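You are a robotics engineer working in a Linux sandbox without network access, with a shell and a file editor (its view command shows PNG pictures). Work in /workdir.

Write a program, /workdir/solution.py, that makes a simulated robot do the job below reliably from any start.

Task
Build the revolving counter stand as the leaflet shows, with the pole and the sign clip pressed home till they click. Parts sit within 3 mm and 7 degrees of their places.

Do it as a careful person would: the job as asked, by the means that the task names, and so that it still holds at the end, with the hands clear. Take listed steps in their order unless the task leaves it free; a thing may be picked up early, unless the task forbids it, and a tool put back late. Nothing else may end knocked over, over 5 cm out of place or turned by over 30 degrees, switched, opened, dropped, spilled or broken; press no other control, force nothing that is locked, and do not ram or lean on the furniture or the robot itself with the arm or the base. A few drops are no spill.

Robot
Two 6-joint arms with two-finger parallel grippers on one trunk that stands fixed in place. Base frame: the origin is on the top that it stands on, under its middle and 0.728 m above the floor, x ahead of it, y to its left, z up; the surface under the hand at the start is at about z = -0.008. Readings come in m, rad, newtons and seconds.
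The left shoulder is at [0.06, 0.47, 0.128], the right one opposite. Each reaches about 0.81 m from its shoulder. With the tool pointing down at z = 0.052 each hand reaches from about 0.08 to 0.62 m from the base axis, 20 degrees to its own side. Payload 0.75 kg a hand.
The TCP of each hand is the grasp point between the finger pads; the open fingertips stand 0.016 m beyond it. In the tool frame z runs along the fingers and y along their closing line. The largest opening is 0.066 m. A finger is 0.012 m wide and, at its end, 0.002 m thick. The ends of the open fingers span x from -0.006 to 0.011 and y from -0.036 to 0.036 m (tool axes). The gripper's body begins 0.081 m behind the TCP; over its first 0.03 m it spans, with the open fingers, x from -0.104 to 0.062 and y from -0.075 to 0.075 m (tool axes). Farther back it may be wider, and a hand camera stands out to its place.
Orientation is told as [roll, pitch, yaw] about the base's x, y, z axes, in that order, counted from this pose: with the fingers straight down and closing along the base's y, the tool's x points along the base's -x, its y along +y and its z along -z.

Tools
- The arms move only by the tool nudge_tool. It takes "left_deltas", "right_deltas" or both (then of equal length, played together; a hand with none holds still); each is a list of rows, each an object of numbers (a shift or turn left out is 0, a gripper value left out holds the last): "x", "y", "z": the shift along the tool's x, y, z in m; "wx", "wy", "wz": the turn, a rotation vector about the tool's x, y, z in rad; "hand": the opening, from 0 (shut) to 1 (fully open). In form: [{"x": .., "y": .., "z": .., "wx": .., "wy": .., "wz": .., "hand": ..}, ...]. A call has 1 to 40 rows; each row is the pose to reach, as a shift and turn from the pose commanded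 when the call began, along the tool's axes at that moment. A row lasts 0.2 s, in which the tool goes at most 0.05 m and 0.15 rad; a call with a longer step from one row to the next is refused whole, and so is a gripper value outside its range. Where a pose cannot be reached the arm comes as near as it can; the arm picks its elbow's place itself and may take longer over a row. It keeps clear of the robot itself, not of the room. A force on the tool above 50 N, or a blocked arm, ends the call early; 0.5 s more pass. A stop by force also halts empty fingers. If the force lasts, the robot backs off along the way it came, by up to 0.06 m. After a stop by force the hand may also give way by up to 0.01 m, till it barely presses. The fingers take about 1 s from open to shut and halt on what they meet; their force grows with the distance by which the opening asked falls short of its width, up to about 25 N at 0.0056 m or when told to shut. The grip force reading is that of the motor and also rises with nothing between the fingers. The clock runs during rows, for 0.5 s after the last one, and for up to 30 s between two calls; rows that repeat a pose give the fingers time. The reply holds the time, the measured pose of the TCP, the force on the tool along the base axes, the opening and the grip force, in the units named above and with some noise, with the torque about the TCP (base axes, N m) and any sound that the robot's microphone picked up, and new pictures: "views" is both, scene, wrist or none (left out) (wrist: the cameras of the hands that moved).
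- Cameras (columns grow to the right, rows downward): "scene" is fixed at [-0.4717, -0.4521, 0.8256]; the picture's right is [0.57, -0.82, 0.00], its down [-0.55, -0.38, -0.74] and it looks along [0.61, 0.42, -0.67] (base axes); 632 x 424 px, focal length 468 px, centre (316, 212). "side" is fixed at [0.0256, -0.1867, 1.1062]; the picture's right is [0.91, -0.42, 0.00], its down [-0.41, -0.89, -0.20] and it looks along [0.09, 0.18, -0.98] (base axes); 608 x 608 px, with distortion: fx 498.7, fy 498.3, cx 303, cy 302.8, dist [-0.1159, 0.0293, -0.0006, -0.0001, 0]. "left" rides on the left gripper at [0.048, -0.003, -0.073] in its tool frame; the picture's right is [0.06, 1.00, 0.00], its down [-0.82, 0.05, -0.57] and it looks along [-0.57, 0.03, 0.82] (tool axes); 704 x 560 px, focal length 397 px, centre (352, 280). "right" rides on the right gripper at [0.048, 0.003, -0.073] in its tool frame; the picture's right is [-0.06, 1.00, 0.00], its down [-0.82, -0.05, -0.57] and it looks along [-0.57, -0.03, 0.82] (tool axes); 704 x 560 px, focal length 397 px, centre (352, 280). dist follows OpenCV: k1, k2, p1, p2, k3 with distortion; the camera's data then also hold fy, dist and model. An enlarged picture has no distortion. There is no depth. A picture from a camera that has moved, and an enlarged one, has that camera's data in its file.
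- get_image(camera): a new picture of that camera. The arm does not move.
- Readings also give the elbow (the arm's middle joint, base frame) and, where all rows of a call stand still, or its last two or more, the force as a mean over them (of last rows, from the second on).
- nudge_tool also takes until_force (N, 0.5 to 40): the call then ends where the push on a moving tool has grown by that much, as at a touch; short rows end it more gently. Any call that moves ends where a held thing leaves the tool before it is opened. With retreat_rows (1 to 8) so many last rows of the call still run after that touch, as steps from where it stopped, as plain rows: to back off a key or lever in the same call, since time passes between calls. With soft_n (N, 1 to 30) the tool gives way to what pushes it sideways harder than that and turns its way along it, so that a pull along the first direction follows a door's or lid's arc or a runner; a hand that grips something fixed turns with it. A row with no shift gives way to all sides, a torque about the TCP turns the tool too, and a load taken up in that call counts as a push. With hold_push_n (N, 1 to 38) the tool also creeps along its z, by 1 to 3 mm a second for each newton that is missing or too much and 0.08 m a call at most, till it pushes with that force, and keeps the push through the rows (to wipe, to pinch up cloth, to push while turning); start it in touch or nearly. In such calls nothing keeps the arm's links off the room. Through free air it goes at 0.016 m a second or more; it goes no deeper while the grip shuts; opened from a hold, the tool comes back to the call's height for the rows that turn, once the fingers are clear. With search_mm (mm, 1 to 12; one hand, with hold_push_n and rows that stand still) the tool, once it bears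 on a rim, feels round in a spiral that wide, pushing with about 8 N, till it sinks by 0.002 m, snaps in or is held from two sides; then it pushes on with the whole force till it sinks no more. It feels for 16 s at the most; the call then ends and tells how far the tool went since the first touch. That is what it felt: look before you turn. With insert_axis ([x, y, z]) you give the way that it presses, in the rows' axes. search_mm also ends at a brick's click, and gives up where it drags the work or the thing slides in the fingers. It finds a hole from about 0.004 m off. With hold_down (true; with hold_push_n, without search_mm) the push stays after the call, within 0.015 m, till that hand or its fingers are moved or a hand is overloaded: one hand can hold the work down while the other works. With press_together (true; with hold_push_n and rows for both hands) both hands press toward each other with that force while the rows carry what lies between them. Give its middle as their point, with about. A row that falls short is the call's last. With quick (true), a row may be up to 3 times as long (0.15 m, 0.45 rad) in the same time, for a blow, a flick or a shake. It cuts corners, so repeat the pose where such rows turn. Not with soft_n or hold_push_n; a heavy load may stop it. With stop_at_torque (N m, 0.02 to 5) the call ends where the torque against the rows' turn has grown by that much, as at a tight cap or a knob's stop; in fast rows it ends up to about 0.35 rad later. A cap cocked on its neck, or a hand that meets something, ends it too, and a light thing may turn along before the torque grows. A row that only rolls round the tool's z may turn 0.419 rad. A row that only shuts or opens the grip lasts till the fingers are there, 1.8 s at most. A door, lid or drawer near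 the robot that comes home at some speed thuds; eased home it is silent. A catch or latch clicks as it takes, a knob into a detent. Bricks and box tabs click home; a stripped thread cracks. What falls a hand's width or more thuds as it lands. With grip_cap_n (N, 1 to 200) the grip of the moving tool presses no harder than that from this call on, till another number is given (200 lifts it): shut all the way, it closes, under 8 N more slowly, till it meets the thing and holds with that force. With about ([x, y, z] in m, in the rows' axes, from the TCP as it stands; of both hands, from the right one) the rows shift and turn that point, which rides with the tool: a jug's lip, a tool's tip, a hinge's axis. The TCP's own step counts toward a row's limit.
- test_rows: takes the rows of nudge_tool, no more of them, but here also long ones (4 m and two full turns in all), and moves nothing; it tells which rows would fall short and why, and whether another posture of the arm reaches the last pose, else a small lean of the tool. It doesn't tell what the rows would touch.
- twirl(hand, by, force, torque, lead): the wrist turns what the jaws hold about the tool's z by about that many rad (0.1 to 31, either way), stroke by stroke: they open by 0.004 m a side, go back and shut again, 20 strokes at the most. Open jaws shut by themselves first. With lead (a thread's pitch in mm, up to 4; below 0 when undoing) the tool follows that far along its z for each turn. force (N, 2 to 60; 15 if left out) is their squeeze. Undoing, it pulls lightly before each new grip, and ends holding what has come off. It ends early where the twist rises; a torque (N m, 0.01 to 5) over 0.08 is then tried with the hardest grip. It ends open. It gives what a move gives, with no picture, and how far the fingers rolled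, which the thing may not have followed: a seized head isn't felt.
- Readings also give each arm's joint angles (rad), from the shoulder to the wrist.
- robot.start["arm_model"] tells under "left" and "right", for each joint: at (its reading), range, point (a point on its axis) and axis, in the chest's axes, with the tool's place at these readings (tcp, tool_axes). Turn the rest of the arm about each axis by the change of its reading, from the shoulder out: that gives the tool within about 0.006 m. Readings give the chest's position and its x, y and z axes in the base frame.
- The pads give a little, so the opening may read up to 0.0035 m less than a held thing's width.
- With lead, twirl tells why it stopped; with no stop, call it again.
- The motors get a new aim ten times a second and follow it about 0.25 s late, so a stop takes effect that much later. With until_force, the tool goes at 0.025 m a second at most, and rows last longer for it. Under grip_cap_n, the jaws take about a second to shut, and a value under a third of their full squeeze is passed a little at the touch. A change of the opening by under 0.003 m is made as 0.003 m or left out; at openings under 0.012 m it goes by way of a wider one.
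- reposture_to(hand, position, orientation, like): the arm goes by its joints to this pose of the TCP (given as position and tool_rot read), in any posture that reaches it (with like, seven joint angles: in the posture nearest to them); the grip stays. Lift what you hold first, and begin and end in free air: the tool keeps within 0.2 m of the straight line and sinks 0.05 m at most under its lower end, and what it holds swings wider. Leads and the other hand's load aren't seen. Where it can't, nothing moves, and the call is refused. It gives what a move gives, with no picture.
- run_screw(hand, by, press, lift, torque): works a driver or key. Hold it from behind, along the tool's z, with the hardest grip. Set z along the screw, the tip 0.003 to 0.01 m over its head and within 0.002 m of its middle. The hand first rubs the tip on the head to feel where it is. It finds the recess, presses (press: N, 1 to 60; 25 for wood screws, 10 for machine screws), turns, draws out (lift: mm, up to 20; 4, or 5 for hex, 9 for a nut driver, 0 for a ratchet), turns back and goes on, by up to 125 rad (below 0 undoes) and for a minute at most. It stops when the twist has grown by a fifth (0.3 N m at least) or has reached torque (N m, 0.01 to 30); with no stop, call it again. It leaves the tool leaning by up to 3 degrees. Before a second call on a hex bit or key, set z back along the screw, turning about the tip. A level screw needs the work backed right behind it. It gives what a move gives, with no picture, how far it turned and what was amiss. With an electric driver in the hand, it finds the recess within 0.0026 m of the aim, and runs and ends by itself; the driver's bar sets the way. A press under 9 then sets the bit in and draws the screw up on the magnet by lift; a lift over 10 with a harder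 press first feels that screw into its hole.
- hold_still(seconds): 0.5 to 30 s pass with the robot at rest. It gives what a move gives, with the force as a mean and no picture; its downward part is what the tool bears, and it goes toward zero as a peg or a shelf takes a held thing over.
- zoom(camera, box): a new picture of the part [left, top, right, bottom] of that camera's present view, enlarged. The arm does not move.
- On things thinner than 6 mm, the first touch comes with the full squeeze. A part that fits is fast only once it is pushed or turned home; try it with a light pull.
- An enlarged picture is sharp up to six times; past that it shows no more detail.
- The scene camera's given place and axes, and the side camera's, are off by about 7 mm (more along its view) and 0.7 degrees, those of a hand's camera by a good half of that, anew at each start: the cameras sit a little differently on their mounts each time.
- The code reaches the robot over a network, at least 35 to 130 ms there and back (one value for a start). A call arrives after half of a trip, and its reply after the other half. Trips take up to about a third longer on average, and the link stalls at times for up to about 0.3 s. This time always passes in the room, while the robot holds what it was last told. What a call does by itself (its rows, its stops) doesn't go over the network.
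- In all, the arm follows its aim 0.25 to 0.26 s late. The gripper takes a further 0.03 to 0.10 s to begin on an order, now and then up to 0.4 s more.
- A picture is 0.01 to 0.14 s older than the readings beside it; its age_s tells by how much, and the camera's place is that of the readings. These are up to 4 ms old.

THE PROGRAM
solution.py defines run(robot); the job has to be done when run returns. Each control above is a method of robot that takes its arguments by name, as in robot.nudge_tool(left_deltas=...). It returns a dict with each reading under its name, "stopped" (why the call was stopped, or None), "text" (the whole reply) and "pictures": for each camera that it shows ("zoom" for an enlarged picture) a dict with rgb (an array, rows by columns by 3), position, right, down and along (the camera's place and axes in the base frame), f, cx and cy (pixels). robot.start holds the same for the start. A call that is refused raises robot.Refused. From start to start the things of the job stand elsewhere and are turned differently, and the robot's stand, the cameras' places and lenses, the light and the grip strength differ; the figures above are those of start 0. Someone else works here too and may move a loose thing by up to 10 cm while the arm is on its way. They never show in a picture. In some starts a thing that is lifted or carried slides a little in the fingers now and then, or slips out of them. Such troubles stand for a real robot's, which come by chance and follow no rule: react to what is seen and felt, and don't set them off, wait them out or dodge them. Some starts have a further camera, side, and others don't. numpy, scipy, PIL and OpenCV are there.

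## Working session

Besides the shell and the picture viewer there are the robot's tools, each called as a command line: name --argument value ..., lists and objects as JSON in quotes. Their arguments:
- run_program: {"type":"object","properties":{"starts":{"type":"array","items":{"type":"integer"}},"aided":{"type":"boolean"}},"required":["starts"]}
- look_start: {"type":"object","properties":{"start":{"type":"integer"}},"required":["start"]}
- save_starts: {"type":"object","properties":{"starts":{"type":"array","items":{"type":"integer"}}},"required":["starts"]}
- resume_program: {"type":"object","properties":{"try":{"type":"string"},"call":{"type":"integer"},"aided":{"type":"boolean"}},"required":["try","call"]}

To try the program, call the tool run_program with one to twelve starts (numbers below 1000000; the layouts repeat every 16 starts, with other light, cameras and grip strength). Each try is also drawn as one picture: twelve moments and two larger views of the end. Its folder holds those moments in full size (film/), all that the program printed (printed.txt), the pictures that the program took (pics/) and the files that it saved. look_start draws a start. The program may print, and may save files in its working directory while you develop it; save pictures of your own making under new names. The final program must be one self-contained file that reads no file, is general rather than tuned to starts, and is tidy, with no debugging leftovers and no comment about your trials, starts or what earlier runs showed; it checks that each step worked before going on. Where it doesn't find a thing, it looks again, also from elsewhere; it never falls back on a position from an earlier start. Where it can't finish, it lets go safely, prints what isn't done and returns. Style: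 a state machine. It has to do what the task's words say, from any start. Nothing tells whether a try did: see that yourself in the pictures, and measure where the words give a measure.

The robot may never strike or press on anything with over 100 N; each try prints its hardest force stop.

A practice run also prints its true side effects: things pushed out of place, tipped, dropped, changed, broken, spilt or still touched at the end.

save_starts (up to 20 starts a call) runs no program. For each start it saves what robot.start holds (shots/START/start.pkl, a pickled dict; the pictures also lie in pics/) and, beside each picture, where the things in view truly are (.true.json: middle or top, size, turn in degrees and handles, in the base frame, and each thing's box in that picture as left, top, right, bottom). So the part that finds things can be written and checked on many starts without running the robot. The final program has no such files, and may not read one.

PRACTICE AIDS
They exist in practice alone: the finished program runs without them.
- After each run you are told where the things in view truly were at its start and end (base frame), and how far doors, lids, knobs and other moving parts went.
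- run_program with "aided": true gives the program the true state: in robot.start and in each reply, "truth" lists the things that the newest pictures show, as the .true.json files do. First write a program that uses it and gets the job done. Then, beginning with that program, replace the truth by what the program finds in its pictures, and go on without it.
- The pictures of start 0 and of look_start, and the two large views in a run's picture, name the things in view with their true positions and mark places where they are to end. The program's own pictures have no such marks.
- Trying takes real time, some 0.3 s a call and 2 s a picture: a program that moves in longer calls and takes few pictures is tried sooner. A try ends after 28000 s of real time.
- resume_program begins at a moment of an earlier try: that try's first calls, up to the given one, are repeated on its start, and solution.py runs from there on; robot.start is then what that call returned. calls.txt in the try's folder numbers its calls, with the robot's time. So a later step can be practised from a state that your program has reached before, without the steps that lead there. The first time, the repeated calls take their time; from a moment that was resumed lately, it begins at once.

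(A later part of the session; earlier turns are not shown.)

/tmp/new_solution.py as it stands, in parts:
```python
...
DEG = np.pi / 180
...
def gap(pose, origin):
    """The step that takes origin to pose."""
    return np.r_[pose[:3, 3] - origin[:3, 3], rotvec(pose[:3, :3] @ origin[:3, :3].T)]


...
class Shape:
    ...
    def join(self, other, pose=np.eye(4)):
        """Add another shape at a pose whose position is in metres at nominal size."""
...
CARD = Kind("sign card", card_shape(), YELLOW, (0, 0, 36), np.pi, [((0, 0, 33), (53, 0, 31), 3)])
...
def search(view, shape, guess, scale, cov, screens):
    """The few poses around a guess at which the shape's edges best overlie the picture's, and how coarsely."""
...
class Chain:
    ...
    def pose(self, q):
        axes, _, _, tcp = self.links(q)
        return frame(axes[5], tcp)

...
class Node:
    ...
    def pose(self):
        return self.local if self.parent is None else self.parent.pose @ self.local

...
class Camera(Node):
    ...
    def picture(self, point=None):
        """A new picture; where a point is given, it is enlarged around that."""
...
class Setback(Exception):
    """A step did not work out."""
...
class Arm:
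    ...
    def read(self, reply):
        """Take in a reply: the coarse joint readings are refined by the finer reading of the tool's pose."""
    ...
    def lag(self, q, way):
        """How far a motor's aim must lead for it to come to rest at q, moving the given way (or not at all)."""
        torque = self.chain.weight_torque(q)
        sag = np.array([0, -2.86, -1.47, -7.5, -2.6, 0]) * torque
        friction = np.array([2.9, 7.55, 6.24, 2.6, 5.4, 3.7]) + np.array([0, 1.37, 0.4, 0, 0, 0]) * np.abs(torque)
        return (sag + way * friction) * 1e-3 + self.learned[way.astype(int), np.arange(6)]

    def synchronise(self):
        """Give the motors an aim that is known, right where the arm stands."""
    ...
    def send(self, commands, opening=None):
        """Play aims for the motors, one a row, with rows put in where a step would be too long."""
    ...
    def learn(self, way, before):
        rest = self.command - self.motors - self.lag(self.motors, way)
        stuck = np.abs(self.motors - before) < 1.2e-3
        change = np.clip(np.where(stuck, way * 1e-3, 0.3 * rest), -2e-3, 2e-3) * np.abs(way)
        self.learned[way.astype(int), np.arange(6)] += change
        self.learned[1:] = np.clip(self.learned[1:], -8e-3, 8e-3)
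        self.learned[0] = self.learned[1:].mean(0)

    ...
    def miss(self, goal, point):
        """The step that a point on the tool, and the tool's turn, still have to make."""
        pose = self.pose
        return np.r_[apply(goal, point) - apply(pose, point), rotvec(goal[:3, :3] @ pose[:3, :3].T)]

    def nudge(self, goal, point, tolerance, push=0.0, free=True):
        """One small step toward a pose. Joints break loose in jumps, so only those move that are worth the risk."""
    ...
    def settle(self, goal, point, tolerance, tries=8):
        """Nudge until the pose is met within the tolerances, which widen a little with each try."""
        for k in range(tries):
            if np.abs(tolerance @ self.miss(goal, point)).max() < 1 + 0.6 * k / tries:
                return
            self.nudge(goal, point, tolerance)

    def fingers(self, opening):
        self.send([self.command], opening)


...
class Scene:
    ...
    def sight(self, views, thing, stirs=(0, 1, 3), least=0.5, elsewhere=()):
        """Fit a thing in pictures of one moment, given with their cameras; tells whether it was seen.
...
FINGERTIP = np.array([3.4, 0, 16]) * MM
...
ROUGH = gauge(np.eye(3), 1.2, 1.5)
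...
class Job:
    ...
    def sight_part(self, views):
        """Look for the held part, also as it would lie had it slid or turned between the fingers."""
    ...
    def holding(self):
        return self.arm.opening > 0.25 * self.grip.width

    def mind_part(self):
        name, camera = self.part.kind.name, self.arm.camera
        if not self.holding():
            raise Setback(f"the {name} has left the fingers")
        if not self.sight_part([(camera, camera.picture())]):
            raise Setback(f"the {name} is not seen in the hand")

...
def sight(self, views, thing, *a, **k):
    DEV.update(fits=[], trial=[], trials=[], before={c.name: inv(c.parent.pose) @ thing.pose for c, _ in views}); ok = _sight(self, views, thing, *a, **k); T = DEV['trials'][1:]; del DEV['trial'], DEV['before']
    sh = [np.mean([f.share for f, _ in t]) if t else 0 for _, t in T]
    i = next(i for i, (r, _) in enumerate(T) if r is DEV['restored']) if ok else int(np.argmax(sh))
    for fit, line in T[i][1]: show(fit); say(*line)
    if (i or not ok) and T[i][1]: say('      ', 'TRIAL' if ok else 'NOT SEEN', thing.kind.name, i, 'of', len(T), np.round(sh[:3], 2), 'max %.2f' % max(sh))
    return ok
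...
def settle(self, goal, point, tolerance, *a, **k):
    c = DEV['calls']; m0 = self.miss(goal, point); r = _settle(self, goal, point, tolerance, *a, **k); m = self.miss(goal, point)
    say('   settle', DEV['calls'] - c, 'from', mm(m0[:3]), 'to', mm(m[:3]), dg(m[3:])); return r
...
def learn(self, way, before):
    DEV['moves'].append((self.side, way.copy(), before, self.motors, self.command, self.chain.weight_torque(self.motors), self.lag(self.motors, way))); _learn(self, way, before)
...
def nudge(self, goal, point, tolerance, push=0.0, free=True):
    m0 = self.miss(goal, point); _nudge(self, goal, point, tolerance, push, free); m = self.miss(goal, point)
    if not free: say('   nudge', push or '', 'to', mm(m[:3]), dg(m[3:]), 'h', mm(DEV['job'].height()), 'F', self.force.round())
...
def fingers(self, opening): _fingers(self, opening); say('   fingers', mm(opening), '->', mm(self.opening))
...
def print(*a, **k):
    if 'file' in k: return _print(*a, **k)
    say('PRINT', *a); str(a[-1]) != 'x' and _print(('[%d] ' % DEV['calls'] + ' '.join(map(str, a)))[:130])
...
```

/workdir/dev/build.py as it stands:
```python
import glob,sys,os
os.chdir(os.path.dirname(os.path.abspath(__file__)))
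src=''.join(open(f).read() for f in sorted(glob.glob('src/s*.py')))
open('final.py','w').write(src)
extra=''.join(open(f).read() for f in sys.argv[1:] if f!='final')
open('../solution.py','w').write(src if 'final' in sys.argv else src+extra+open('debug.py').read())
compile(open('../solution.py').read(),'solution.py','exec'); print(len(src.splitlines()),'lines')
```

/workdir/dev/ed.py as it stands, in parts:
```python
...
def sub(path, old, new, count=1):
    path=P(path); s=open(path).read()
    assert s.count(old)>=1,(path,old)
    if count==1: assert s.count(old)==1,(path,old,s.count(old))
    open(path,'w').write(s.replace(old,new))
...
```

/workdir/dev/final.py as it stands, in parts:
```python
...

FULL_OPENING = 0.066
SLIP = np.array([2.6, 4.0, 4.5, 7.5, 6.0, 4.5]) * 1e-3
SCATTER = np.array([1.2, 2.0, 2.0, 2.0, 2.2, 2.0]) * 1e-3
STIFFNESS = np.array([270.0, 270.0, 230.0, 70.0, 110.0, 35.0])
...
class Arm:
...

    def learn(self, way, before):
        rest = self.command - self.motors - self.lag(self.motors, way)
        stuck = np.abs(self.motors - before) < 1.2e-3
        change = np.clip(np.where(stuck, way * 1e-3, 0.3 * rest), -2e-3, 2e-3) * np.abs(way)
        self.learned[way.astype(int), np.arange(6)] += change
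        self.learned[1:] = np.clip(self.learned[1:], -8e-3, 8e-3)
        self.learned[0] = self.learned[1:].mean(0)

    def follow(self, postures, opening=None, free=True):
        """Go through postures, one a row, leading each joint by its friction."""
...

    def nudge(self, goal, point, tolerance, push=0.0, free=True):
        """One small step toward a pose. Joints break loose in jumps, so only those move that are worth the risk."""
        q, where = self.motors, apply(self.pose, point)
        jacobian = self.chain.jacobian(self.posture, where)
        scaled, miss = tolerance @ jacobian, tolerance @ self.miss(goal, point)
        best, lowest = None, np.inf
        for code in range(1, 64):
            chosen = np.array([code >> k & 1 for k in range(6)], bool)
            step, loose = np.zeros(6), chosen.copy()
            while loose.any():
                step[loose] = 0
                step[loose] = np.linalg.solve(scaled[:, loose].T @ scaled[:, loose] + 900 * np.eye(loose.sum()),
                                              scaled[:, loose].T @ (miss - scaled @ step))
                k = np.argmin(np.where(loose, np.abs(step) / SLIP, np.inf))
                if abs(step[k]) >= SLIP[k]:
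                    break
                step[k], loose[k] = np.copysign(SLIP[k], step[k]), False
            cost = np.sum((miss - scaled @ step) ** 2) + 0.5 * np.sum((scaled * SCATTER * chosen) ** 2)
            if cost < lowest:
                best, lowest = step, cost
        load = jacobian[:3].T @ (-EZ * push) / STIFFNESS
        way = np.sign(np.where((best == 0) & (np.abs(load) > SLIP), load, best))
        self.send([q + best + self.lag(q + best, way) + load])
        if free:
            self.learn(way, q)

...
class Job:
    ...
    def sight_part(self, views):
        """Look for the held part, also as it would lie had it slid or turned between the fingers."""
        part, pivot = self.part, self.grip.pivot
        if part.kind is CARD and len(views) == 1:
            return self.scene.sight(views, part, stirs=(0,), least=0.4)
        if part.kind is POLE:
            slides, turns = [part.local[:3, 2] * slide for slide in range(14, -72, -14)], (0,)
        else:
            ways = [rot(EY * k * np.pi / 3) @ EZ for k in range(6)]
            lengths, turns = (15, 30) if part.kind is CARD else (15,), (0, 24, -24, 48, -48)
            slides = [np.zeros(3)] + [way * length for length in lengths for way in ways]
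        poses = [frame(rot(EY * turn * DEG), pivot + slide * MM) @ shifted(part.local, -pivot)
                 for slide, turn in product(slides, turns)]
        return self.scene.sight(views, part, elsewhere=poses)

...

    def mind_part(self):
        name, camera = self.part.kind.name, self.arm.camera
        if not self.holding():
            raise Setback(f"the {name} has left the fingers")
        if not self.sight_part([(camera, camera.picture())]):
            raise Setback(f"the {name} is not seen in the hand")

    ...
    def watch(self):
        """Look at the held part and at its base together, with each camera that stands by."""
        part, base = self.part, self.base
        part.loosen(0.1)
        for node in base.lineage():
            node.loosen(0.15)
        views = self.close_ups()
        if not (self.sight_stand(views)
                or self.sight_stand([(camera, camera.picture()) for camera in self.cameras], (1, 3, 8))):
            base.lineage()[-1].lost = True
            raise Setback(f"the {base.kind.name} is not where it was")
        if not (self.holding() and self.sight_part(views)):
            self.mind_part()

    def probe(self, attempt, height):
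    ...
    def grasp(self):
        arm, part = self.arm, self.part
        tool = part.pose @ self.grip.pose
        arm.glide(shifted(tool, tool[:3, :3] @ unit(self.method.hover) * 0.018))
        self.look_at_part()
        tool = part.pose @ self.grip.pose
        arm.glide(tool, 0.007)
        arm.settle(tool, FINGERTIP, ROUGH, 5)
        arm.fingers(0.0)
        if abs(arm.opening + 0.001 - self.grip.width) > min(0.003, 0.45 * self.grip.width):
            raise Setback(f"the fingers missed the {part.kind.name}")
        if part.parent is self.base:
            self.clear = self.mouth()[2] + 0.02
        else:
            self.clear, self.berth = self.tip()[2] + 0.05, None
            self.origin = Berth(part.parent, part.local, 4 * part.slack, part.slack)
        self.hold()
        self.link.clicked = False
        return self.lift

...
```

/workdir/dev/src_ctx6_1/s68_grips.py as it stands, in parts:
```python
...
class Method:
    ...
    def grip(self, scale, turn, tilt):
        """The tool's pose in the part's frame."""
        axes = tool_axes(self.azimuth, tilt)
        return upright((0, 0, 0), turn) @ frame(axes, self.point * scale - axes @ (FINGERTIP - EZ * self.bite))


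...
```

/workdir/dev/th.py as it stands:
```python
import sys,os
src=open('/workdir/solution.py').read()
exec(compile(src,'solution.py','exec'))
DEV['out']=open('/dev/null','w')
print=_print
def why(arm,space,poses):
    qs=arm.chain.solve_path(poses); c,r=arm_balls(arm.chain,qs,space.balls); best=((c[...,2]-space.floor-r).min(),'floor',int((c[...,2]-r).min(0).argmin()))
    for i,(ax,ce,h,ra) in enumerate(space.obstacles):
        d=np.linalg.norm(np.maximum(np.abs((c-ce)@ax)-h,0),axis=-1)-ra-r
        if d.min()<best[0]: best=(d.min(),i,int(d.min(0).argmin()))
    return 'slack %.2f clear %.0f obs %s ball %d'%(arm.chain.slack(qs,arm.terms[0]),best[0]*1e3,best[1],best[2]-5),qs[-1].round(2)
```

```bash
cd /workdir/dev; cat > pr.py <<'E'
import sys,glob,re,numpy as np
rows={}
for d in sorted(sum((glob.glob(f'/workdir/runs/{a}*') for a in sys.argv[1:]),[])):
    try: L=open(d+'/log.txt').read().splitlines()
    except: continue
    cur=None
    for l in L:
        m=re.search(r'== (\w+) (.*)',l)
        if m:
            if m[1]=='lower' and m[2] in('pole','sign clip'): cur=[d.split('start')[1],[]]; rows.setdefault(m[2],[]).append(cur)
            elif m[1]!='press': cur=None
        elif cur:
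            m=re.search(r'nudge ([\d.]*) ?to.*F \[(.*)\]',l)
            if m: cur[1].append((float(m[1] or 0),np.linalg.norm(np.array(m[2].split(),float))))
for k,v in rows.items():
    print(k,' '.join('%s:%g/%.0f'%(s,p[-1][0],max(f for _,f in p)) for s,p in v if p))
E
python3 pr.py 024 025 026 030; python3 - <<'E'
import pickle
s,log,_=pickle.load(open('/workdir/runs/030_start106/rec.pkl','rb'))
for i in (326,327,328,329,330):
    n,k,r=log[i-1]; print(i,n,k,'\n',r['text'][:900].replace('\n',' | '),'\n')
E
```

```text
pole 45:5/17 48:20/33 49:20/37 50:14/24 51:5/24 52:8/27 53:5/25 54:5/22 55:5/20 56:14/29 58:5/20 59:26/41 39:8/26 41:20/38 57:5/21 60:26/33 61:5/21 62:14/26 63:20/33 64:20/37 65:14/27 66:5/20 67:5/20 68:5/29 69:26/32 70:14/23 71:14/28 72:26/40 73:26/42 74:20/32 75:5/29 76:5/21 77:26/44 78:5/20 79:20/37 80:14/22 104:20/36 106:5/23 111:5/21
sign clip 45:32/48 48:5/22 49:20/42 50:20/31 51:5/20 52:20/38 53:5/24 54:20/44 55:5/22 56:5/22 58:5/19 59:5/17 39:14/30 41:20/42 57:14/31 60:32/40 61:20/46 62:20/37 63:14/32 64:5/21 65:20/43 66:20/42 67:5/19 68:20/25 69:5/20 70:20/37 71:14/23 72:20/49 73:8/27 74:14/33 75:5/21 76:5/21 77:20/33 78:20/33 79:20/29 80:5/25 104:5/25 106:20/50 111:14/33
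326 nudge_tool {'right_deltas': [{'x': 0.0031899734170050265, 'y': -0.00023914366784555385, 'z': 0.0017003757158415567, 'wx': 0.004357636716516822, 'wy': 0.014081728271963745, 'wz': -0.0018918516551267933}]} 
 time: 452.4 | left_position: [0.0796, 0.134, 0.3276] | left_tool_rot: [0.004, -0.754, -1.082] | left_contact_force: [0.4, -2.6, 5.8] | left_wrist_torque: [0.33, 0.08, 0.15] | left_width: 0.0658 | left_gripper_force: 0.1 | left_joint angles: [1.777, -0.447, 0.0, 1.854, -0.501, 1.162, 0.761] | left_elbow: [0.076, 0.5441, 0.4241] | right_position: [0.1664, -0.0075, 0.2734] | right_tool_rot: [-0.026, -0.434, 1.26] | right_contact_force: [2.3, 14.5, 26.3] | right_wrist_torque: [-0.34, 0.21, 0.03] | right_width: 0.0092 | right_gripper_force: 31.0 | right_joint angles: [1.377, 0.115, 0.0, 1.339, -0.079, 1.262, 0.129] | right_elbow: [0.078, -0.3779, 0.419] | right joints allow a turn about the tool's z of: [2.793, -3.142] | chest position: [0.0, 0.0, 0.1279] | chest axes: [[1.0, 0.0, 0.0001], [0.0, 1.0, 0.0], [-0.0001, 0.0, 1.0]] 

327 nudge_tool {'right_deltas': [{'x': -0.001703154929405426, 'y': 0.0004538186816014367, 'z': 0.0023048176560822864, 'wx': 0.0006221577336067474, 'wy': 0.009270177286997859, 'wz': 0.002261112880012372}]} 
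 time: 453.2 | left_position: [0.0796, 0.134, 0.3276] | left_tool_rot: [0.004, -0.754, -1.082] | left_contact_force: [-0.4, -3.1, 5.6] | left_wrist_torque: [0.31, 0.11, 0.14] | left_width: 0.0658 | left_gripper_force: 0.0 | left_joint angles: [1.777, -0.447, 0.0, 1.854, -0.501, 1.162, 0.761] | left_elbow: [0.076, 0.5441, 0.4241] | right_position: [0.1663, -0.0079, 0.2735] | right_tool_rot: [-0.026, -0.433, 1.26] | right_contact_force: [-0.9, -6.9, 10.4] | right_wrist_torque: [0.57, 0.07, 0.07] | right_width: 0.0092 | right_gripper_force: 31.1 | right_joint angles: [1.377, 0.113, 0.0, 1.339, -0.079, 1.264, 0.129] | right_elbow: [0.078, -0.3779, 0.419] | right joints allow a turn about the tool's z of: [2.793, -3.142] | chest position: [0.0, 0.0, 0.1279] | chest axes: [[1.0, 0.0, 0.0001], [0.0, 1.0, 0.0], [-0.0001, 0.0, 1.0]] 

328 nudge_tool {'right_deltas': [{'x': 0.010539297805018527, 'y': 4.466049252838111e-05, 'z': 0.013512693792521985, 'wx': 0.003616463350936561, 'wy': 0.041190241562519145, 'wz': -0.0029365568771967457}]} 
 time: 454.0 | left_position: [0.0796, 0.134, 0.3276] | left_tool_rot: [0.004, -0.754, -1.082] | left_contact_force: [-0.6, -4.1, 6.6] | left_wrist_torque: [0.29, 0.07, 0.15] | left_width: 0.0658 | left_gripper_force: 0.1 | left_joint angles: [1.777, -0.447, 0.0, 1.854, -0.501, 1.162, 0.761] | left_elbow: [0.076, 0.5441, 0.4241] | right_position: [0.1665, -0.008, 0.2726] | right_tool_rot: [-0.026, -0.437, 1.262] | right_contact_force: [5.4, 24.6, 43.4] | right_wrist_torque: [-0.4, 0.11, -0.09] | right_width: 0.0092 | right_gripper_force: 31.6 | right_joint angles: [1.375, 0.112, 0.0, 1.346, -0.079, 1.255, 0.127] | right_elbow: [0.078, -0.3789, 0.4201] | right joints allow a turn about the tool's z of: [2.793, -3.142] | chest position: [0.0, 0.0, 0.1279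] | chest axes: [[1.0, 0.0, 0.0002], [0.0, 1.0, -0.0001], [-0.0002, 0.0001, 1.0]] | heard: snap 

329 nudge_tool {'right_deltas': [{'x': -0.00946355939905616, 'y': -0.0008098712900957428, 'z': -0.020300566681416027, 'wx': -0.005998579504880092, 'wy': -0.06401856190559424, 'wz': 0.0026453018531158562}, {'x': -0.01801200403157338, 'y': -0.0017700101594518292, 'z': -0.04136883590904447, 'wx': -0.011839058983234273, 'wy': -0.128050564186507, 'wz': 0.005300660461018175}]} 
 time: 455.5 | left_position: [0.0795, 0.134, 0.3276] | left_tool_rot: [0.004, -0.754, -1.082] | left_contact_force: [-0.4, -0.4, -1.0] | left_wrist_torque: [-0.17, -0.06, -0.05] | left_width: 0.0658 | left_gripper_force: 0.0 | left_joint angles: [1.777, -0.447, 0.0, 1.854, -0.501, 1.162, 0.761] | left_elbow: [0.076, 0.5441, 0.4241] | right_position: [0.1673, -0.003, 0.2746] | right_tool_rot: [-0.023, -0.466, 1.262] | right_contact_force: [1.5, 17.5, -13.6] | right_wrist_torque: [-0.44, 0.01, -0.07] | right_width: 0.0092 | right_gripper_force: 31.3 | right_joint angles: [1.375, 0.11, 0.0, 1.349, -0.079, 1.223, 0.129] | right_elbow: [0.078, -0.3789, 0.4201] | right joints allow a turn about the tool's z of: [2.793, -3.142] | chest position: [0.0, 0.0, 0.1279] | chest axes: [[1.0, 0.0, -0.0001], [0.0, 1.0, 0.0], [0.0001, 0.0, 1.0]] 

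330 nudge_tool {'right_deltas': [{'x': 0.0, 'y': 0.0, 'z': 0.0, 'wx': 0.0, 'wy': 0.0, 'wz': 0.0, 'hand': np.float64(0.428130712888574)}]} 
 time: 456.4 | left_position: [0.0795, 0.134, 0.3276] | left_tool_rot: [0.004, -0.754, -1.082] | left_contact_force: [-1.3, -0.3, -1.1] | left_mean force: [-0.51, 0.43, -0.94] | left_wrist_torque: [-0.19, -0.09, -0.04] | left_width: 0.0658 | left_gripper_force: 0.1 | left_joint angles: [1.777, -0.447, 0.0, 1.854, -0.501, 1.162, 0.761] | left_elbow: [0.076, 0.5441, 0.4241] | right_position: [0.167, -0.0077, 0.302] | right_tool_rot: [-0.016, -0.529, 1.258] | right_contact_force: [-1.1, 2.4, -6.1] | right_mean force: [0.18, 6.96, -7.02] | right_wrist_torque: [-0.28, 0.02, -0.08] | right_width: 0.0282 | right_gripper_force: 0.0 | right_joint angles: [1.375, 0.065, 0.0, 1.335, -0.079, 1.218, 0.127] | right_elbow: [0.0752, -0.393, 0.424] | right joints allow a turn about the tool's z of: [2.793, -3.142] | chest position: [0.0, 0.0, 0.1279] | chest axes: [[1.0, 0.0, 0.0], [0.0, 1.0, 0.0], [0.0, 0.0, 1.0]] 
```

```bash
cd /workdir/dev; cp -r src src_ctx10_0; cat ed.py; python3 - <<'E'
from ed import *
sub(55, '''    def learn(self, way, before):
        rest = self.command - self.motors - self.lag(self.motors, way)
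''', '''    def learn(self, way, before):
        """After a free move, check that the arm has followed, and learn the friction from where it came to rest."""
        rest = self.command - self.motors - self.lag(self.motors, way)
        astray = gap(self.chain.pose(self.motors + rest), self.chain.pose(self.motors))
        if np.linalg.norm(astray[:3]) > 0.021 or np.linalg.norm(astray[3:]) > 3.2 * DEG:
            self.link.synchronised.clear()
            self.synchronise()
            raise Setback(f"the {self.side} arm was off its aim")
''')
sub(55, '''    def nudge(self, goal, point, tolerance, push=0.0, free=True):
        """One small step toward a pose. Joints break loose in jumps, so only those move that are worth the risk."""
''', '''    def nudge(self, goal, point, tolerance, push=0.0, free=True):
        """One small step toward a pose. Joints break loose in jumps, so only those move that are worth the risk.

        push: a force straight down; a firm one is let up again within the call
        """
''')
sub(55, '''        self.send([q + best + self.lag(q + best, way) + load])
''', '''        aim = q + best + self.lag(q + best, way)
        self.send([aim + load * share for share in ((0.6, 1, 1, 1, 1, 0) if push > FIRM_PUSH else (1,))])
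''')
sub(55, '''FULL_OPENING = 0.066
''', '''FULL_OPENING = 0.066
FIRM_PUSH = 6.0
''')
sub(70, '''        arm.settle(tool, FINGERTIP, ROUGH, 5)
        arm.fingers(0.0)
''', '''        arm.settle(tool, FINGERTIP, ROUGH, 5)
        if np.linalg.norm(arm.miss(tool, FINGERTIP)[:3]) > 0.006 + 0.0005 * self.setbacks:
            raise Setback(f"the hand does not get to the {part.kind.name}")
        arm.fingers(0.0)
''')
sub(70, '''        """Look for the held part, also as it would lie had it slid or turned between the fingers."""
        part, pivot = self.part, self.grip.pivot
        if part.kind is CARD and len(views) == 1:
            return self.scene.sight(views, part, stirs=(0,), least=0.4)
''', '''        """Look for the held part, also as it would lie had it slid or turned between the fingers.

        The hand's own camera sees the card edge on; with no other view, the fingers tell whether it is there.
        """
        part, pivot = self.part, self.grip.pivot
        if part.kind is CARD and len(views) == 1:
            return self.scene.sight(views, part, stirs=(0,), least=0.4) or self.holding()
''')
sub(70, '''    def mind_part(self):
        name, camera = self.part.kind.name, self.arm.camera
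        if not self.holding():
            raise Setback(f"the {name} has left the fingers")
        if not self.sight_part([(camera, camera.picture())]):
''', '''    def mind_part(self, helpers=()):
        """Check that the part is still held, with the hand's camera and any that help it."""
        name = self.part.kind.name
        if not self.holding():
            raise Setback(f"the {name} has left the fingers")
        if not self.sight_part([(camera, camera.picture()) for camera in (self.arm.camera, *helpers)]):
''')
sub(70, '''        if not (self.holding() and self.sight_part(views)):
            self.mind_part()
''', '''        if not (self.holding() and self.sight_part(views)):
            self.mind_part(self.cameras[1:])
''')
E
sleep 240; cat /tmp/bench_all.txt; ps aux | grep bench.py | head -3
```

```text
import os
def P(p):
    import glob
    return glob.glob(f'/workdir/dev/src/s{p}_*.py')[0] if isinstance(p,int) or p=='00' else p
def sub(path, old, new, count=1):
    path=P(path); s=open(path).read()
    assert s.count(old)>=1,(path,old)
    if count==1: assert s.count(old)==1,(path,old,s.count(old))
    open(path,'w').write(s.replace(old,new))
def between(path,a,b,new):
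    path=P(path); s=open(path).read(); assert s.count(a)==1,(a,s.count(a)); i=s.index(a); j=s.index(b,i+1) if b else len(s); open(path,'w').write(s[:i]+new+s[j:])
OLD gain [1. 1. 1.] [hits,never,once,FP] {'foot': [67, 0, 0, 0], 'hook': [132, 0, 1, 0], 'sign clip': [72, 0, 0, 0], 'sign card': [17, 0, 8, 0], 'hub': [19, 0, 6, 0], 'bearing ring': [27, 0, 1, 0], "pole's block": [27, 0, 1, 0]} 195s
OLD 
gain [1. 1. 1.] [hits,never,once,FP] {'foot': [67, 0, 0, 0], 'hook': [131, 0, 3, 0], 'sign clip': [72, 0, 0, 0], 'sign card': [17, 0, 8, 0], 'hub': [19, 0, 6, 0], 'bearing ring': [29, 0, 1, 0], "pole's block": [27, 0, 1, 0]} 247s

agent    10138  0.0  0.0   4324  2652 ?        S    11:36   0:00 grep bench.py
```

```bash
cd /workdir/dev; python3 build.py; python3 -c "import ast;ast.parse(open('/workdir/solution.py').read())"
```

```text
2157 lines
```

run_program --starts '[112,113,114,115,116,117,118,119,120,121,122,123]' --aided true

```text
start 112: the program ran to its end; ended at 481 s after 365 calls; force stops 0; side effects: none; picture: runs/034_start112/film.png
truly, at the start (base frame, m): cast stand foot middle [0.186, 0.063, 0.016], turned -113.0 degrees; bearing ring middle [0.041, 0.188, -0.002], turned -108.0 degrees; hook hub middle [0.092, 0.336, 0.005], turned -42.0 degrees; display hook middle [0.087, -0.149, 0.016], turned -1.0 degrees; display hook middle [0.086, -0.194, 0.016], turned -1.0 degrees; display hook middle [0.085, -0.24, 0.016], turned -1.0 degrees; display hook middle [0.084, -0.285, 0.016], turned -1.0 degrees; sign card middle [0.244, -0.26, 0.028], turned -91.0 degrees; stand pole middle [0.266, 0.249, 0.115], turned -91.0 degrees; sign clip middle [0.164, -0.162, 0.01], turned -83.0 degrees; leaflet middle [0.423, -0.351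, 0.134], turned -101.0 degrees
truly, at the end (base frame, m): cast stand foot middle [0.186, 0.063, 0.016], turned -113.0 degrees; bearing ring middle [0.185, 0.064, 0.175], turned 129.0 degrees; hook hub middle [0.185, 0.064, 0.193], turned 69.0 degrees; display hook middle [0.13, 0.085, 0.204], turned 159.0 degrees; display hook middle [0.206, 0.119, 0.205], turned 70.0 degrees; display hook middle [0.241, 0.043, 0.204], turned -21.0 degrees; display hook middle [0.164, 0.009, 0.205], turned -111.0 degrees; sign card middle [0.184, 0.064, 0.282], turned -111.0 degrees; stand pole middle [0.186, 0.063, 0.127], turned -116.0 degrees; sign clip middle [0.186, 0.063, 0.247], turned -111.0 degrees; leaflet middle [0.423, -0.351, 0.134], turned -101.0 degrees
[365] The stand is built.

start 113: the program ran to its end; ended at 428 s after 340 calls; force stops 0; side effects: none; picture: runs/034_start113/film.png
truly, at the start (base frame, m): cast stand foot middle [0.156, 0.086, 0.016], turned -98.0 degrees; bearing ring middle [-0.004, 0.162, -0.003], turned -74.0 degrees; hook hub middle [0.026, 0.296, 0.004], turned -36.0 degrees; display hook middle [0.088, -0.159, 0.016], turned 7.0 degrees; display hook middle [0.093, -0.205, 0.016], turned 7.0 degrees; display hook middle [0.099, -0.252, 0.016], turned 7.0 degrees; display hook middle [0.105, -0.299, 0.016], turned 7.0 degrees; sign card middle [0.257, -0.25, 0.029], turned -83.0 degrees; stand pole middle [0.208, 0.258, 0.119], turned -83.0 degrees; sign clip middle [0.117, -0.089, 0.01], turned -99.0 degrees; leaflet middle [0.452, -0.208, 0.125], turned -92.0 degrees
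truly, at the end (base frame, m): cast stand foot middle [0.156, 0.086, 0.016], turned -98.0 degrees; bearing ring middle [0.157, 0.086, 0.181], turned -136.0 degrees; hook hub middle [0.157, 0.086, 0.2], turned -16.0 degrees; display hook middle [0.097, 0.103, 0.212], turned 164.0 degrees; display hook middle [0.173, 0.146, 0.212], turned 74.0 degrees; display hook middle [0.216, 0.07, 0.212], turned -16.0 degrees; display hook middle [0.14, 0.027, 0.212], turned -106.0 degrees; sign card middle [0.156, 0.087, 0.293], turned -105.0 degrees; stand pole middle [0.156, 0.086, 0.131], turned -109.0 degrees; sign clip middle [0.156, 0.086, 0.256], turned -105.0 degrees; leaflet middle [0.452, -0.208, 0.125], turned -92.0 degrees
[340] The stand is built.

start 114: the program ran to its end; ended at 1244 s after 1298 calls; force stops 0; side effects: none; picture: runs/034_start114/film.png
truly, at the start (base frame, m): cast stand foot middle [0.179, 0.067, 0.018], turned -81.0 degrees; bearing ring middle [0.135, 0.202, -0.001], turned -100.0 degrees; hook hub middle [0.074, 0.293, 0.006], turned -48.0 degrees; display hook middle [0.096, -0.158, 0.019], turned 0.0 degrees; display hook middle [0.096, -0.208, 0.019], turned 0.0 degrees; display hook middle [0.096, -0.257, 0.019], turned 0.0 degrees; display hook middle [0.097, -0.307, 0.019], turned 0.0 degrees; sign card middle [0.251, -0.272, 0.032], turned -90.0 degrees; stand pole middle [0.262, 0.238, 0.127], turned -90.0 degrees; sign clip middle [0.239, -0.094, 0.012], turned -110.0 degrees; leaflet middle [0.41, -0.336, 0.136], turned -84.0 degrees
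truly, at the end (base frame, m): cast stand foot middle [0.179, 0.067, 0.018], turned -81.0 degrees; bearing ring middle [0.179, 0.068, 0.193], turned -66.0 degrees; hook hub middle [0.179, 0.068, 0.213], turned -9.0 degrees; display hook middle [0.096, -0.157, 0.019], turned 1.0 degrees; display hook middle [0.096, -0.208, 0.019], turned 0.0 degrees; display hook middle [0.096, -0.257, 0.019], turned 0.0 degrees; display hook middle [0.097, -0.307, 0.019], turned 0.0 degrees; sign card middle [0.251, -0.272, 0.032], turned -90.0 degrees; stand pole middle [0.179, 0.067, 0.14], turned -121.0 degrees; sign clip middle [0.239, -0.094, 0.012], turned -110.0 degrees; leaflet middle [0.41, -0.336, 0.136], turned -84.0 degrees
[115] Setback: the left arm was stopped in row 7 (left hand): the held thing left the tool; the commanded pose is now the measured
[259] Setback: the hook does not go in
[366] Setback: the hook does not go in
[480] Setback: the hook does not go in
[586] Setback: the hook does not go in
[693] Setback: the hook does not go in
[831] Setback: the hook does not go in
[938] Setback: the hook does not go in
[1052] Setback: the hook does not go in
[1160] Setback: the hook does not go in
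[1271] Setback: the hook does not go in
[1298] Not fitted: hook, hook, hook, hook, sign clip, sign card

start 115: the program ran to its end; ended at 503 s after 365 calls; force stops 0; side effects: none; picture: runs/034_start115/film.png
truly, at the start (base frame, m): cast stand foot middle [0.132, 0.137, 0.015], turned -94.0 degrees; bearing ring middle [0.036, 0.291, -0.004], turned -119.0 degrees; hook hub middle [0.161, 0.297, 0.003], turned -42.0 degrees; display hook middle [0.076, -0.095, 0.016], turned -1.0 degrees; display hook middle [0.076, -0.143, 0.016], turned -1.0 degrees; display hook middle [0.075, -0.191, 0.016], turned -1.0 degrees; display hook middle [0.075, -0.239, 0.016], turned -1.0 degrees; sign card middle [0.232, -0.209, 0.028], turned -91.0 degrees; stand pole middle [0.248, 0.301, 0.121], turned -91.0 degrees; sign clip middle [0.169, -0.058, 0.009], turned -108.0 degrees; carton of carded spares middle [0.53, 0.589, 0.056], turned -95.0 degrees; leaflet middle [0.426, -0.243, 0.123], turned -108.0 degrees
truly, at the end (base frame, m): cast stand foot middle [0.132, 0.137, 0.015], turned -94.0 degrees; bearing ring middle [0.132, 0.137, 0.185], turned -166.0 degrees; hook hub middle [0.132, 0.137, 0.204], turned 74.0 degrees; display hook middle [0.071, 0.154, 0.216], turned 164.0 degrees; display hook middle [0.149, 0.198, 0.216], turned 74.0 degrees; display hook middle [0.193, 0.122, 0.217], turned -14.0 degrees; display hook middle [0.115, 0.076, 0.217], turned -106.0 degrees; sign card middle [0.132, 0.136, 0.299], turned -105.0 degrees; stand pole middle [0.132, 0.137, 0.134], turned -114.0 degrees; sign clip middle [0.132, 0.137, 0.262], turned -106.0 degrees; leaflet middle [0.426, -0.243, 0.123], turned -108.0 degrees
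[72] Setback: the bearing ring is not where it was
[187] Setback: the hook is not where it was
[365] The stand is built.

start 116: the program ran to its end; ended at 464 s after 366 calls; force stops 0; side effects: none; picture: runs/034_start116/film.png
truly, at the start (base frame, m): cast stand foot middle [0.178, 0.032, 0.022], turned -105.0 degrees; bearing ring middle [0.042, 0.231, 0.002], turned -91.0 degrees; hook hub middle [0.141, 0.338, 0.01], turned -32.0 degrees; display hook middle [0.083, -0.161, 0.023], turned 2.0 degrees; display hook middle [0.085, -0.211, 0.023], turned 2.0 degrees; display hook middle [0.087, -0.261, 0.023], turned 2.0 degrees; display hook middle [0.089, -0.311, 0.023], turned 2.0 degrees; sign card middle [0.242, -0.269, 0.036], turned -88.0 degrees; stand pole middle [0.232, 0.241, 0.131], turned -88.0 degrees; sign clip middle [0.167, -0.139, 0.015], turned -101.0 degrees; leaflet middle [0.458, -0.223, 0.122], turned -75.0 degrees; carton of carded spares middle [0.5, 0.542, 0.045], turned -92.0 degrees
truly, at the end (base frame, m): cast stand foot middle [0.178, 0.032, 0.022], turned -105.0 degrees; bearing ring middle [0.178, 0.032, 0.198], turned 135.0 degrees; hook hub middle [0.178, 0.032, 0.217], turned 73.0 degrees; display hook middle [0.116, 0.051, 0.23], turned 163.0 degrees; display hook middle [0.198, 0.094, 0.23], turned 73.0 degrees; display hook middle [0.241, 0.012, 0.23], turned -17.0 degrees; display hook middle [0.159, -0.031, 0.231], turned -107.0 degrees; sign card middle [0.179, 0.031, 0.316], turned -107.0 degrees; stand pole middle [0.178, 0.032, 0.145], turned -108.0 degrees; sign clip middle [0.178, 0.032, 0.277], turned -108.0 degrees; leaflet middle [0.458, -0.223, 0.122], turned -75.0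 degrees
[366] The stand is built.

start 117: the program ran to its end; ended at 499 s after 360 calls; force stops 1, the hardest at 50 N; side effects: none; picture: runs/034_start117/film.png
truly, at the start (base frame, m): cast stand foot middle [0.193, 0.031, 0.02], turned -128.0 degrees; bearing ring middle [0.123, 0.24, 0.002], turned -73.0 degrees; hook hub middle [0.1, 0.316, 0.009], turned -51.0 degrees; display hook middle [0.077, -0.158, 0.02], turned -5.0 degrees; display hook middle [0.073, -0.202, 0.02], turned -5.0 degrees; display hook middle [0.069, -0.247, 0.02], turned -5.0 degrees; display hook middle [0.065, -0.292, 0.02], turned -5.0 degrees; sign card middle [0.226, -0.279, 0.032], turned -95.0 degrees; stand pole middle [0.283, 0.228, 0.118], turned -95.0 degrees; sign clip middle [0.184, -0.127, 0.014], turned -79.0 degrees; leaflet middle [0.43, -0.136, 0.135], turned -98.0 degrees
truly, at the end (base frame, m): cast stand foot middle [0.193, 0.031, 0.02], turned -128.0 degrees; bearing ring middle [0.192, 0.031, 0.178], turned -140.0 degrees; hook hub middle [0.192, 0.031, 0.196], turned -109.0 degrees; display hook middle [0.136, 0.05, 0.208], turned 161.0 degrees; display hook middle [0.212, 0.087, 0.208], turned 71.0 degrees; display hook middle [0.248, 0.012, 0.208], turned -19.0 degrees; display hook middle [0.172, -0.025, 0.208], turned -110.0 degrees; sign card middle [0.194, 0.031, 0.285], turned -109.0 degrees; stand pole middle [0.193, 0.031, 0.13], turned -122.0 degrees; sign clip middle [0.193, 0.031, 0.25], turned -109.0 degrees; leaflet middle [0.43, -0.136, 0.135], turned -98.0 degrees
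[108] Setback: the hub is not where it was
[322] While pressing, the right arm was stopped in row 5 (right hand): the force on the tool passed its limit at 50 N (the reading
[360] The stand is built.

start 118: the program ran to its end; ended at 453 s after 372 calls; force stops 1, the hardest at 50 N; side effects: none; picture: runs/034_start118/film.png
truly, at the start (base frame, m): cast stand foot middle [0.162, 0.101, 0.025], turned -84.0 degrees; bearing ring middle [0.013, 0.176, 0.005], turned -63.0 degrees; hook hub middle [0.199, 0.38, 0.013], turned -41.0 degrees; display hook middle [0.088, -0.142, 0.026], turned 4.0 degrees; display hook middle [0.092, -0.192, 0.026], turned 4.0 degrees; display hook middle [0.096, -0.243, 0.026], turned 4.0 degrees; display hook middle [0.099, -0.293, 0.026], turned 4.0 degrees; sign card middle [0.25, -0.246, 0.039], turned -86.0 degrees; stand pole middle [0.224, 0.264, 0.136], turned -86.0 degrees; sign clip middle [0.187, -0.076, 0.018], turned -83.0 degrees; carton of carded spares middle [0.481, 0.574, 0.105], turned -2.0 degrees; leaflet middle [0.44, -0.165, 0.132], turned -92.0 degrees
truly, at the end (base frame, m): cast stand foot middle [0.162, 0.101, 0.025], turned -84.0 degrees; bearing ring middle [0.161, 0.102, 0.203], turned -107.0 degrees; hook hub middle [0.161, 0.101, 0.223], turned -106.0 degrees; display hook middle [0.097, 0.119, 0.236], turned 164.0 degrees; display hook middle [0.179, 0.165, 0.236], turned 74.0 degrees; display hook middle [0.225, 0.084, 0.236], turned -16.0 degrees; display hook middle [0.143, 0.037, 0.236], turned -106.0 degrees; sign card middle [0.162, 0.1, 0.323], turned -105.0 degrees; stand pole middle [0.162, 0.101, 0.149], turned -105.0 degrees; sign clip middle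 [0.162, 0.101, 0.284], turned -105.0 degrees; leaflet middle [0.44, -0.165, 0.132], turned -92.0 degrees
[335] While pressing, the right arm was stopped in row 4 (right hand): the force on the tool passed its limit at 50 N (the reading
[372] The stand is built.

start 119: the program ran to its end; ended at 453 s after 358 calls; force stops 0; side effects: none; picture: runs/034_start119/film.png
truly, at the start (base frame, m): cast stand foot middle [0.185, 0.078, 0.016], turned -101.0 degrees; bearing ring middle [-0.024, 0.156, -0.003], turned -61.0 degrees; hook hub middle [0.116, 0.281, 0.004], turned -68.0 degrees; display hook middle [0.061, -0.156, 0.016], turned -4.0 degrees; display hook middle [0.058, -0.202, 0.016], turned -4.0 degrees; display hook middle [0.055, -0.247, 0.016], turned -4.0 degrees; display hook middle [0.052, -0.293, 0.016], turned -4.0 degrees; sign card middle [0.212, -0.275, 0.028], turned -94.0 degrees; stand pole middle [0.257, 0.233, 0.116], turned -94.0 degrees; sign clip middle [0.334, -0.038, 0.009], turned -104.0 degrees; carton of carded spares middle [0.556, 0.504, 0.058], turned -98.0 degrees; leaflet middle [0.409, -0.305, 0.118], turned -76.0 degrees
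truly, at the end (base frame, m): cast stand foot middle [0.185, 0.078, 0.016], turned -101.0 degrees; bearing ring middle [0.185, 0.078, 0.176], turned -108.0 degrees; hook hub middle [0.185, 0.078, 0.194], turned 72.0 degrees; display hook middle [0.127, 0.096, 0.206], turned 162.0 degrees; display hook middle [0.203, 0.136, 0.206], turned 72.0 degrees; display hook middle [0.242, 0.06, 0.206], turned -18.0 degrees; display hook middle [0.166, 0.021, 0.206], turned -107.0 degrees; sign card middle [0.185, 0.079, 0.285], turned -108.0 degrees; stand pole middle [0.185, 0.078, 0.128], turned -120.0 degrees; sign clip middle [0.185, 0.078, 0.249], turned -108.0 degrees; leaflet middle [0.409, -0.305, 0.118], turned -76.0 degrees
[358] The stand is built.

start 120: the program ran to its end; ended at 461 s after 376 calls; force stops 0; side effects: none; picture: runs/034_start120/film.png
truly, at the start (base frame, m): cast stand foot middle [0.181, 0.032, 0.025], turned -77.0 degrees; bearing ring middle [0.091, 0.199, 0.005], turned -94.0 degrees; hook hub middle [-0.007, 0.277, 0.012], turned -28.0 degrees; display hook middle [0.116, -0.152, 0.025], turned 6.0 degrees; display hook middle [0.121, -0.202, 0.025], turned 6.0 degrees; display hook middle [0.126, -0.252, 0.025], turned 6.0 degrees; display hook middle [0.131, -0.302, 0.025], turned 6.0 degrees; sign card middle [0.281, -0.251, 0.038], turned -84.0 degrees; stand pole middle [0.24, 0.258, 0.135], turned -84.0 degrees; sign clip middle [0.224, -0.152, 0.018], turned -97.0 degrees; leaflet middle [0.471, -0.282, 0.136], turned -79.0 degrees
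truly, at the end (base frame, m): cast stand foot middle [0.181, 0.032, 0.025], turned -77.0 degrees; bearing ring middle [0.181, 0.032, 0.202], turned -165.0 degrees; hook hub middle [0.181, 0.031, 0.222], turned -105.0 degrees; display hook middle [0.117, 0.048, 0.235], turned 165.0 degrees; display hook middle [0.198, 0.095, 0.235], turned 75.0 degrees; display hook middle [0.245, 0.015, 0.235], turned -15.0 degrees; display hook middle [0.164, -0.033, 0.236], turned -106.0 degrees; sign card middle [0.183, 0.032, 0.322], turned -104.0 degrees; stand pole middle [0.181, 0.032, 0.149], turned -108.0 degrees; sign clip middle [0.181, 0.032, 0.283], turned -104.0 degrees; leaflet middle [0.471, -0.282, 0.136], turned -79.0 degrees
[115] Setback: the hub is not where it was
[376] The stand is built.

start 121: the program ran to its end; ended at 519 s after 395 calls; force stops 0; side effects: none; picture: runs/034_start121/film.png
truly, at the start (base frame, m): cast stand foot middle [0.199, 0.068, 0.026], turned -80.0 degrees; bearing ring middle [0.052, 0.27, 0.005], turned -63.0 degrees; hook hub middle [0.213, 0.401, 0.013], turned -69.0 degrees; display hook middle [0.11, -0.123, 0.026], turned 3.0 degrees; display hook middle [0.113, -0.174, 0.026], turned 3.0 degrees; display hook middle [0.116, -0.225, 0.026], turned 3.0 degrees; display hook middle [0.119, -0.277, 0.026], turned 3.0 degrees; sign card middle [0.27, -0.231, 0.04], turned -87.0 degrees; stand pole middle [0.252, 0.279, 0.138], turned -87.0 degrees; sign clip middle [0.263, -0.095, 0.019], turned -83.0 degrees; leaflet middle [0.479, -0.074, 0.134], turned -74.0 degrees; carton of carded spares middle [0.515, 0.585, 0.046], turned -91.0 degrees
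truly, at the end (base frame, m): cast stand foot middle [0.199, 0.068, 0.026], turned -80.0 degrees; bearing ring middle [0.199, 0.068, 0.206], turned 159.0 degrees; hook hub middle [0.199, 0.068, 0.227], turned -20.0 degrees; display hook middle [0.135, 0.09, 0.24], turned 160.0 degrees; display hook middle [0.222, 0.131, 0.24], turned 70.0 degrees; display hook middle [0.262, 0.045, 0.24], turned -20.0 degrees; display hook middle [0.176, 0.004, 0.24], turned -110.0 degrees; sign card middle [0.199, 0.069, 0.328], turned -110.0 degrees; stand pole middle [0.199, 0.068, 0.152], turned -121.0 degrees; sign clip middle [0.199, 0.068, 0.288], turned -110.0 degrees
[62] Setback: the bearing ring is not where it was
[70] Setback: the left arm was short of its aim
[395] The stand is built.

start 122: the program ran to its end; ended at 474 s after 359 calls; force stops 0; side effects: none; picture: runs/034_start122/film.png
truly, at the start (base frame, m): cast stand foot middle [0.165, -0.008, 0.02], turned -98.0 degrees; bearing ring middle [0.181, 0.207, 0.002], turned -72.0 degrees; hook hub middle [0.193, 0.329, 0.008], turned -93.0 degrees; display hook middle [0.08, -0.175, 0.02], turned -2.0 degrees; display hook middle [0.078, -0.22, 0.02], turned -2.0 degrees; display hook middle [0.076, -0.265, 0.02], turned -2.0 degrees; display hook middle [0.075, -0.311, 0.02], turned -2.0 degrees; sign card middle [0.234, -0.289, 0.032], turned -92.0 degrees; stand pole middle [0.265, 0.22, 0.119], turned -92.0 degrees; sign clip middle [0.222, -0.157, 0.014], turned -95.0 degrees; leaflet middle [0.465, -0.31, 0.137], turned -107.0 degrees
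truly, at the end (base frame, m): cast stand foot middle [0.165, -0.008, 0.02], turned -98.0 degrees; bearing ring middle [0.164, -0.008, 0.179], turned 136.0 degrees; hook hub middle [0.164, -0.008, 0.197], turned -14.0 degrees; display hook middle [0.107, 0.007, 0.209], turned 166.0 degrees; display hook middle [0.179, 0.05, 0.209], turned 76.0 degrees; display hook middle [0.222, -0.022, 0.209], turned -14.0 degrees; display hook middle [0.149, -0.065, 0.209], turned -104.0 degrees; sign card middle [0.166, -0.008, 0.287], turned -104.0 degrees; stand pole middle [0.165, -0.008, 0.131], turned -122.0 degrees; sign clip middle [0.165, -0.008, 0.251], turned -104.0 degrees; leaflet middle [0.465, -0.31, 0.137], turned -107.0 degrees
[359] The stand is built.

start 123: the program ran to its end; ended at 446 s after 351 calls; force stops 0; side effects: none; picture: runs/034_start123/film.png
truly, at the start (base frame, m): cast stand foot middle [0.184, 0.045, 0.027], turned -99.0 degrees; bearing ring middle [-0.017, 0.09, 0.006], turned -111.0 degrees; hook hub middle [0.139, 0.273, 0.014], turned -46.0 degrees; display hook middle [0.086, -0.151, 0.027], turned 4.0 degrees; display hook middle [0.09, -0.202, 0.027], turned 4.0 degrees; display hook middle [0.093, -0.253, 0.027], turned 4.0 degrees; display hook middle [0.096, -0.304, 0.027], turned 4.0 degrees; sign card middle [0.247, -0.258, 0.041], turned -86.0 degrees; stand pole middle [0.226, 0.252, 0.139], turned -86.0 degrees; sign clip middle [0.193, -0.114, 0.02], turned -107.0 degrees; leaflet middle [0.479, -0.118, 0.125], turned -72.0 degrees
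truly, at the end (base frame, m): cast stand foot middle [0.184, 0.045, 0.027], turned -99.0 degrees; bearing ring middle [0.184, 0.046, 0.207], turned 102.0 degrees; hook hub middle [0.184, 0.046, 0.228], turned 160.0 degrees; display hook middle [0.121, 0.069, 0.241], turned 160.0 degrees; display hook middle [0.207, 0.11, 0.241], turned 70.0 degrees; display hook middle [0.248, 0.023, 0.241], turned -20.0 degrees; display hook middle [0.161, -0.018, 0.241], turned -110.0 degrees; sign card middle [0.184, 0.045, 0.33], turned -110.0 degrees; stand pole middle [0.184, 0.045, 0.153], turned -107.0 degrees; sign clip middle [0.184, 0.045, 0.289], turned -110.0 degrees; leaflet middle [0.479, -0.118, 0.125], turned -72.0 degrees
[351] The stand is built.
```

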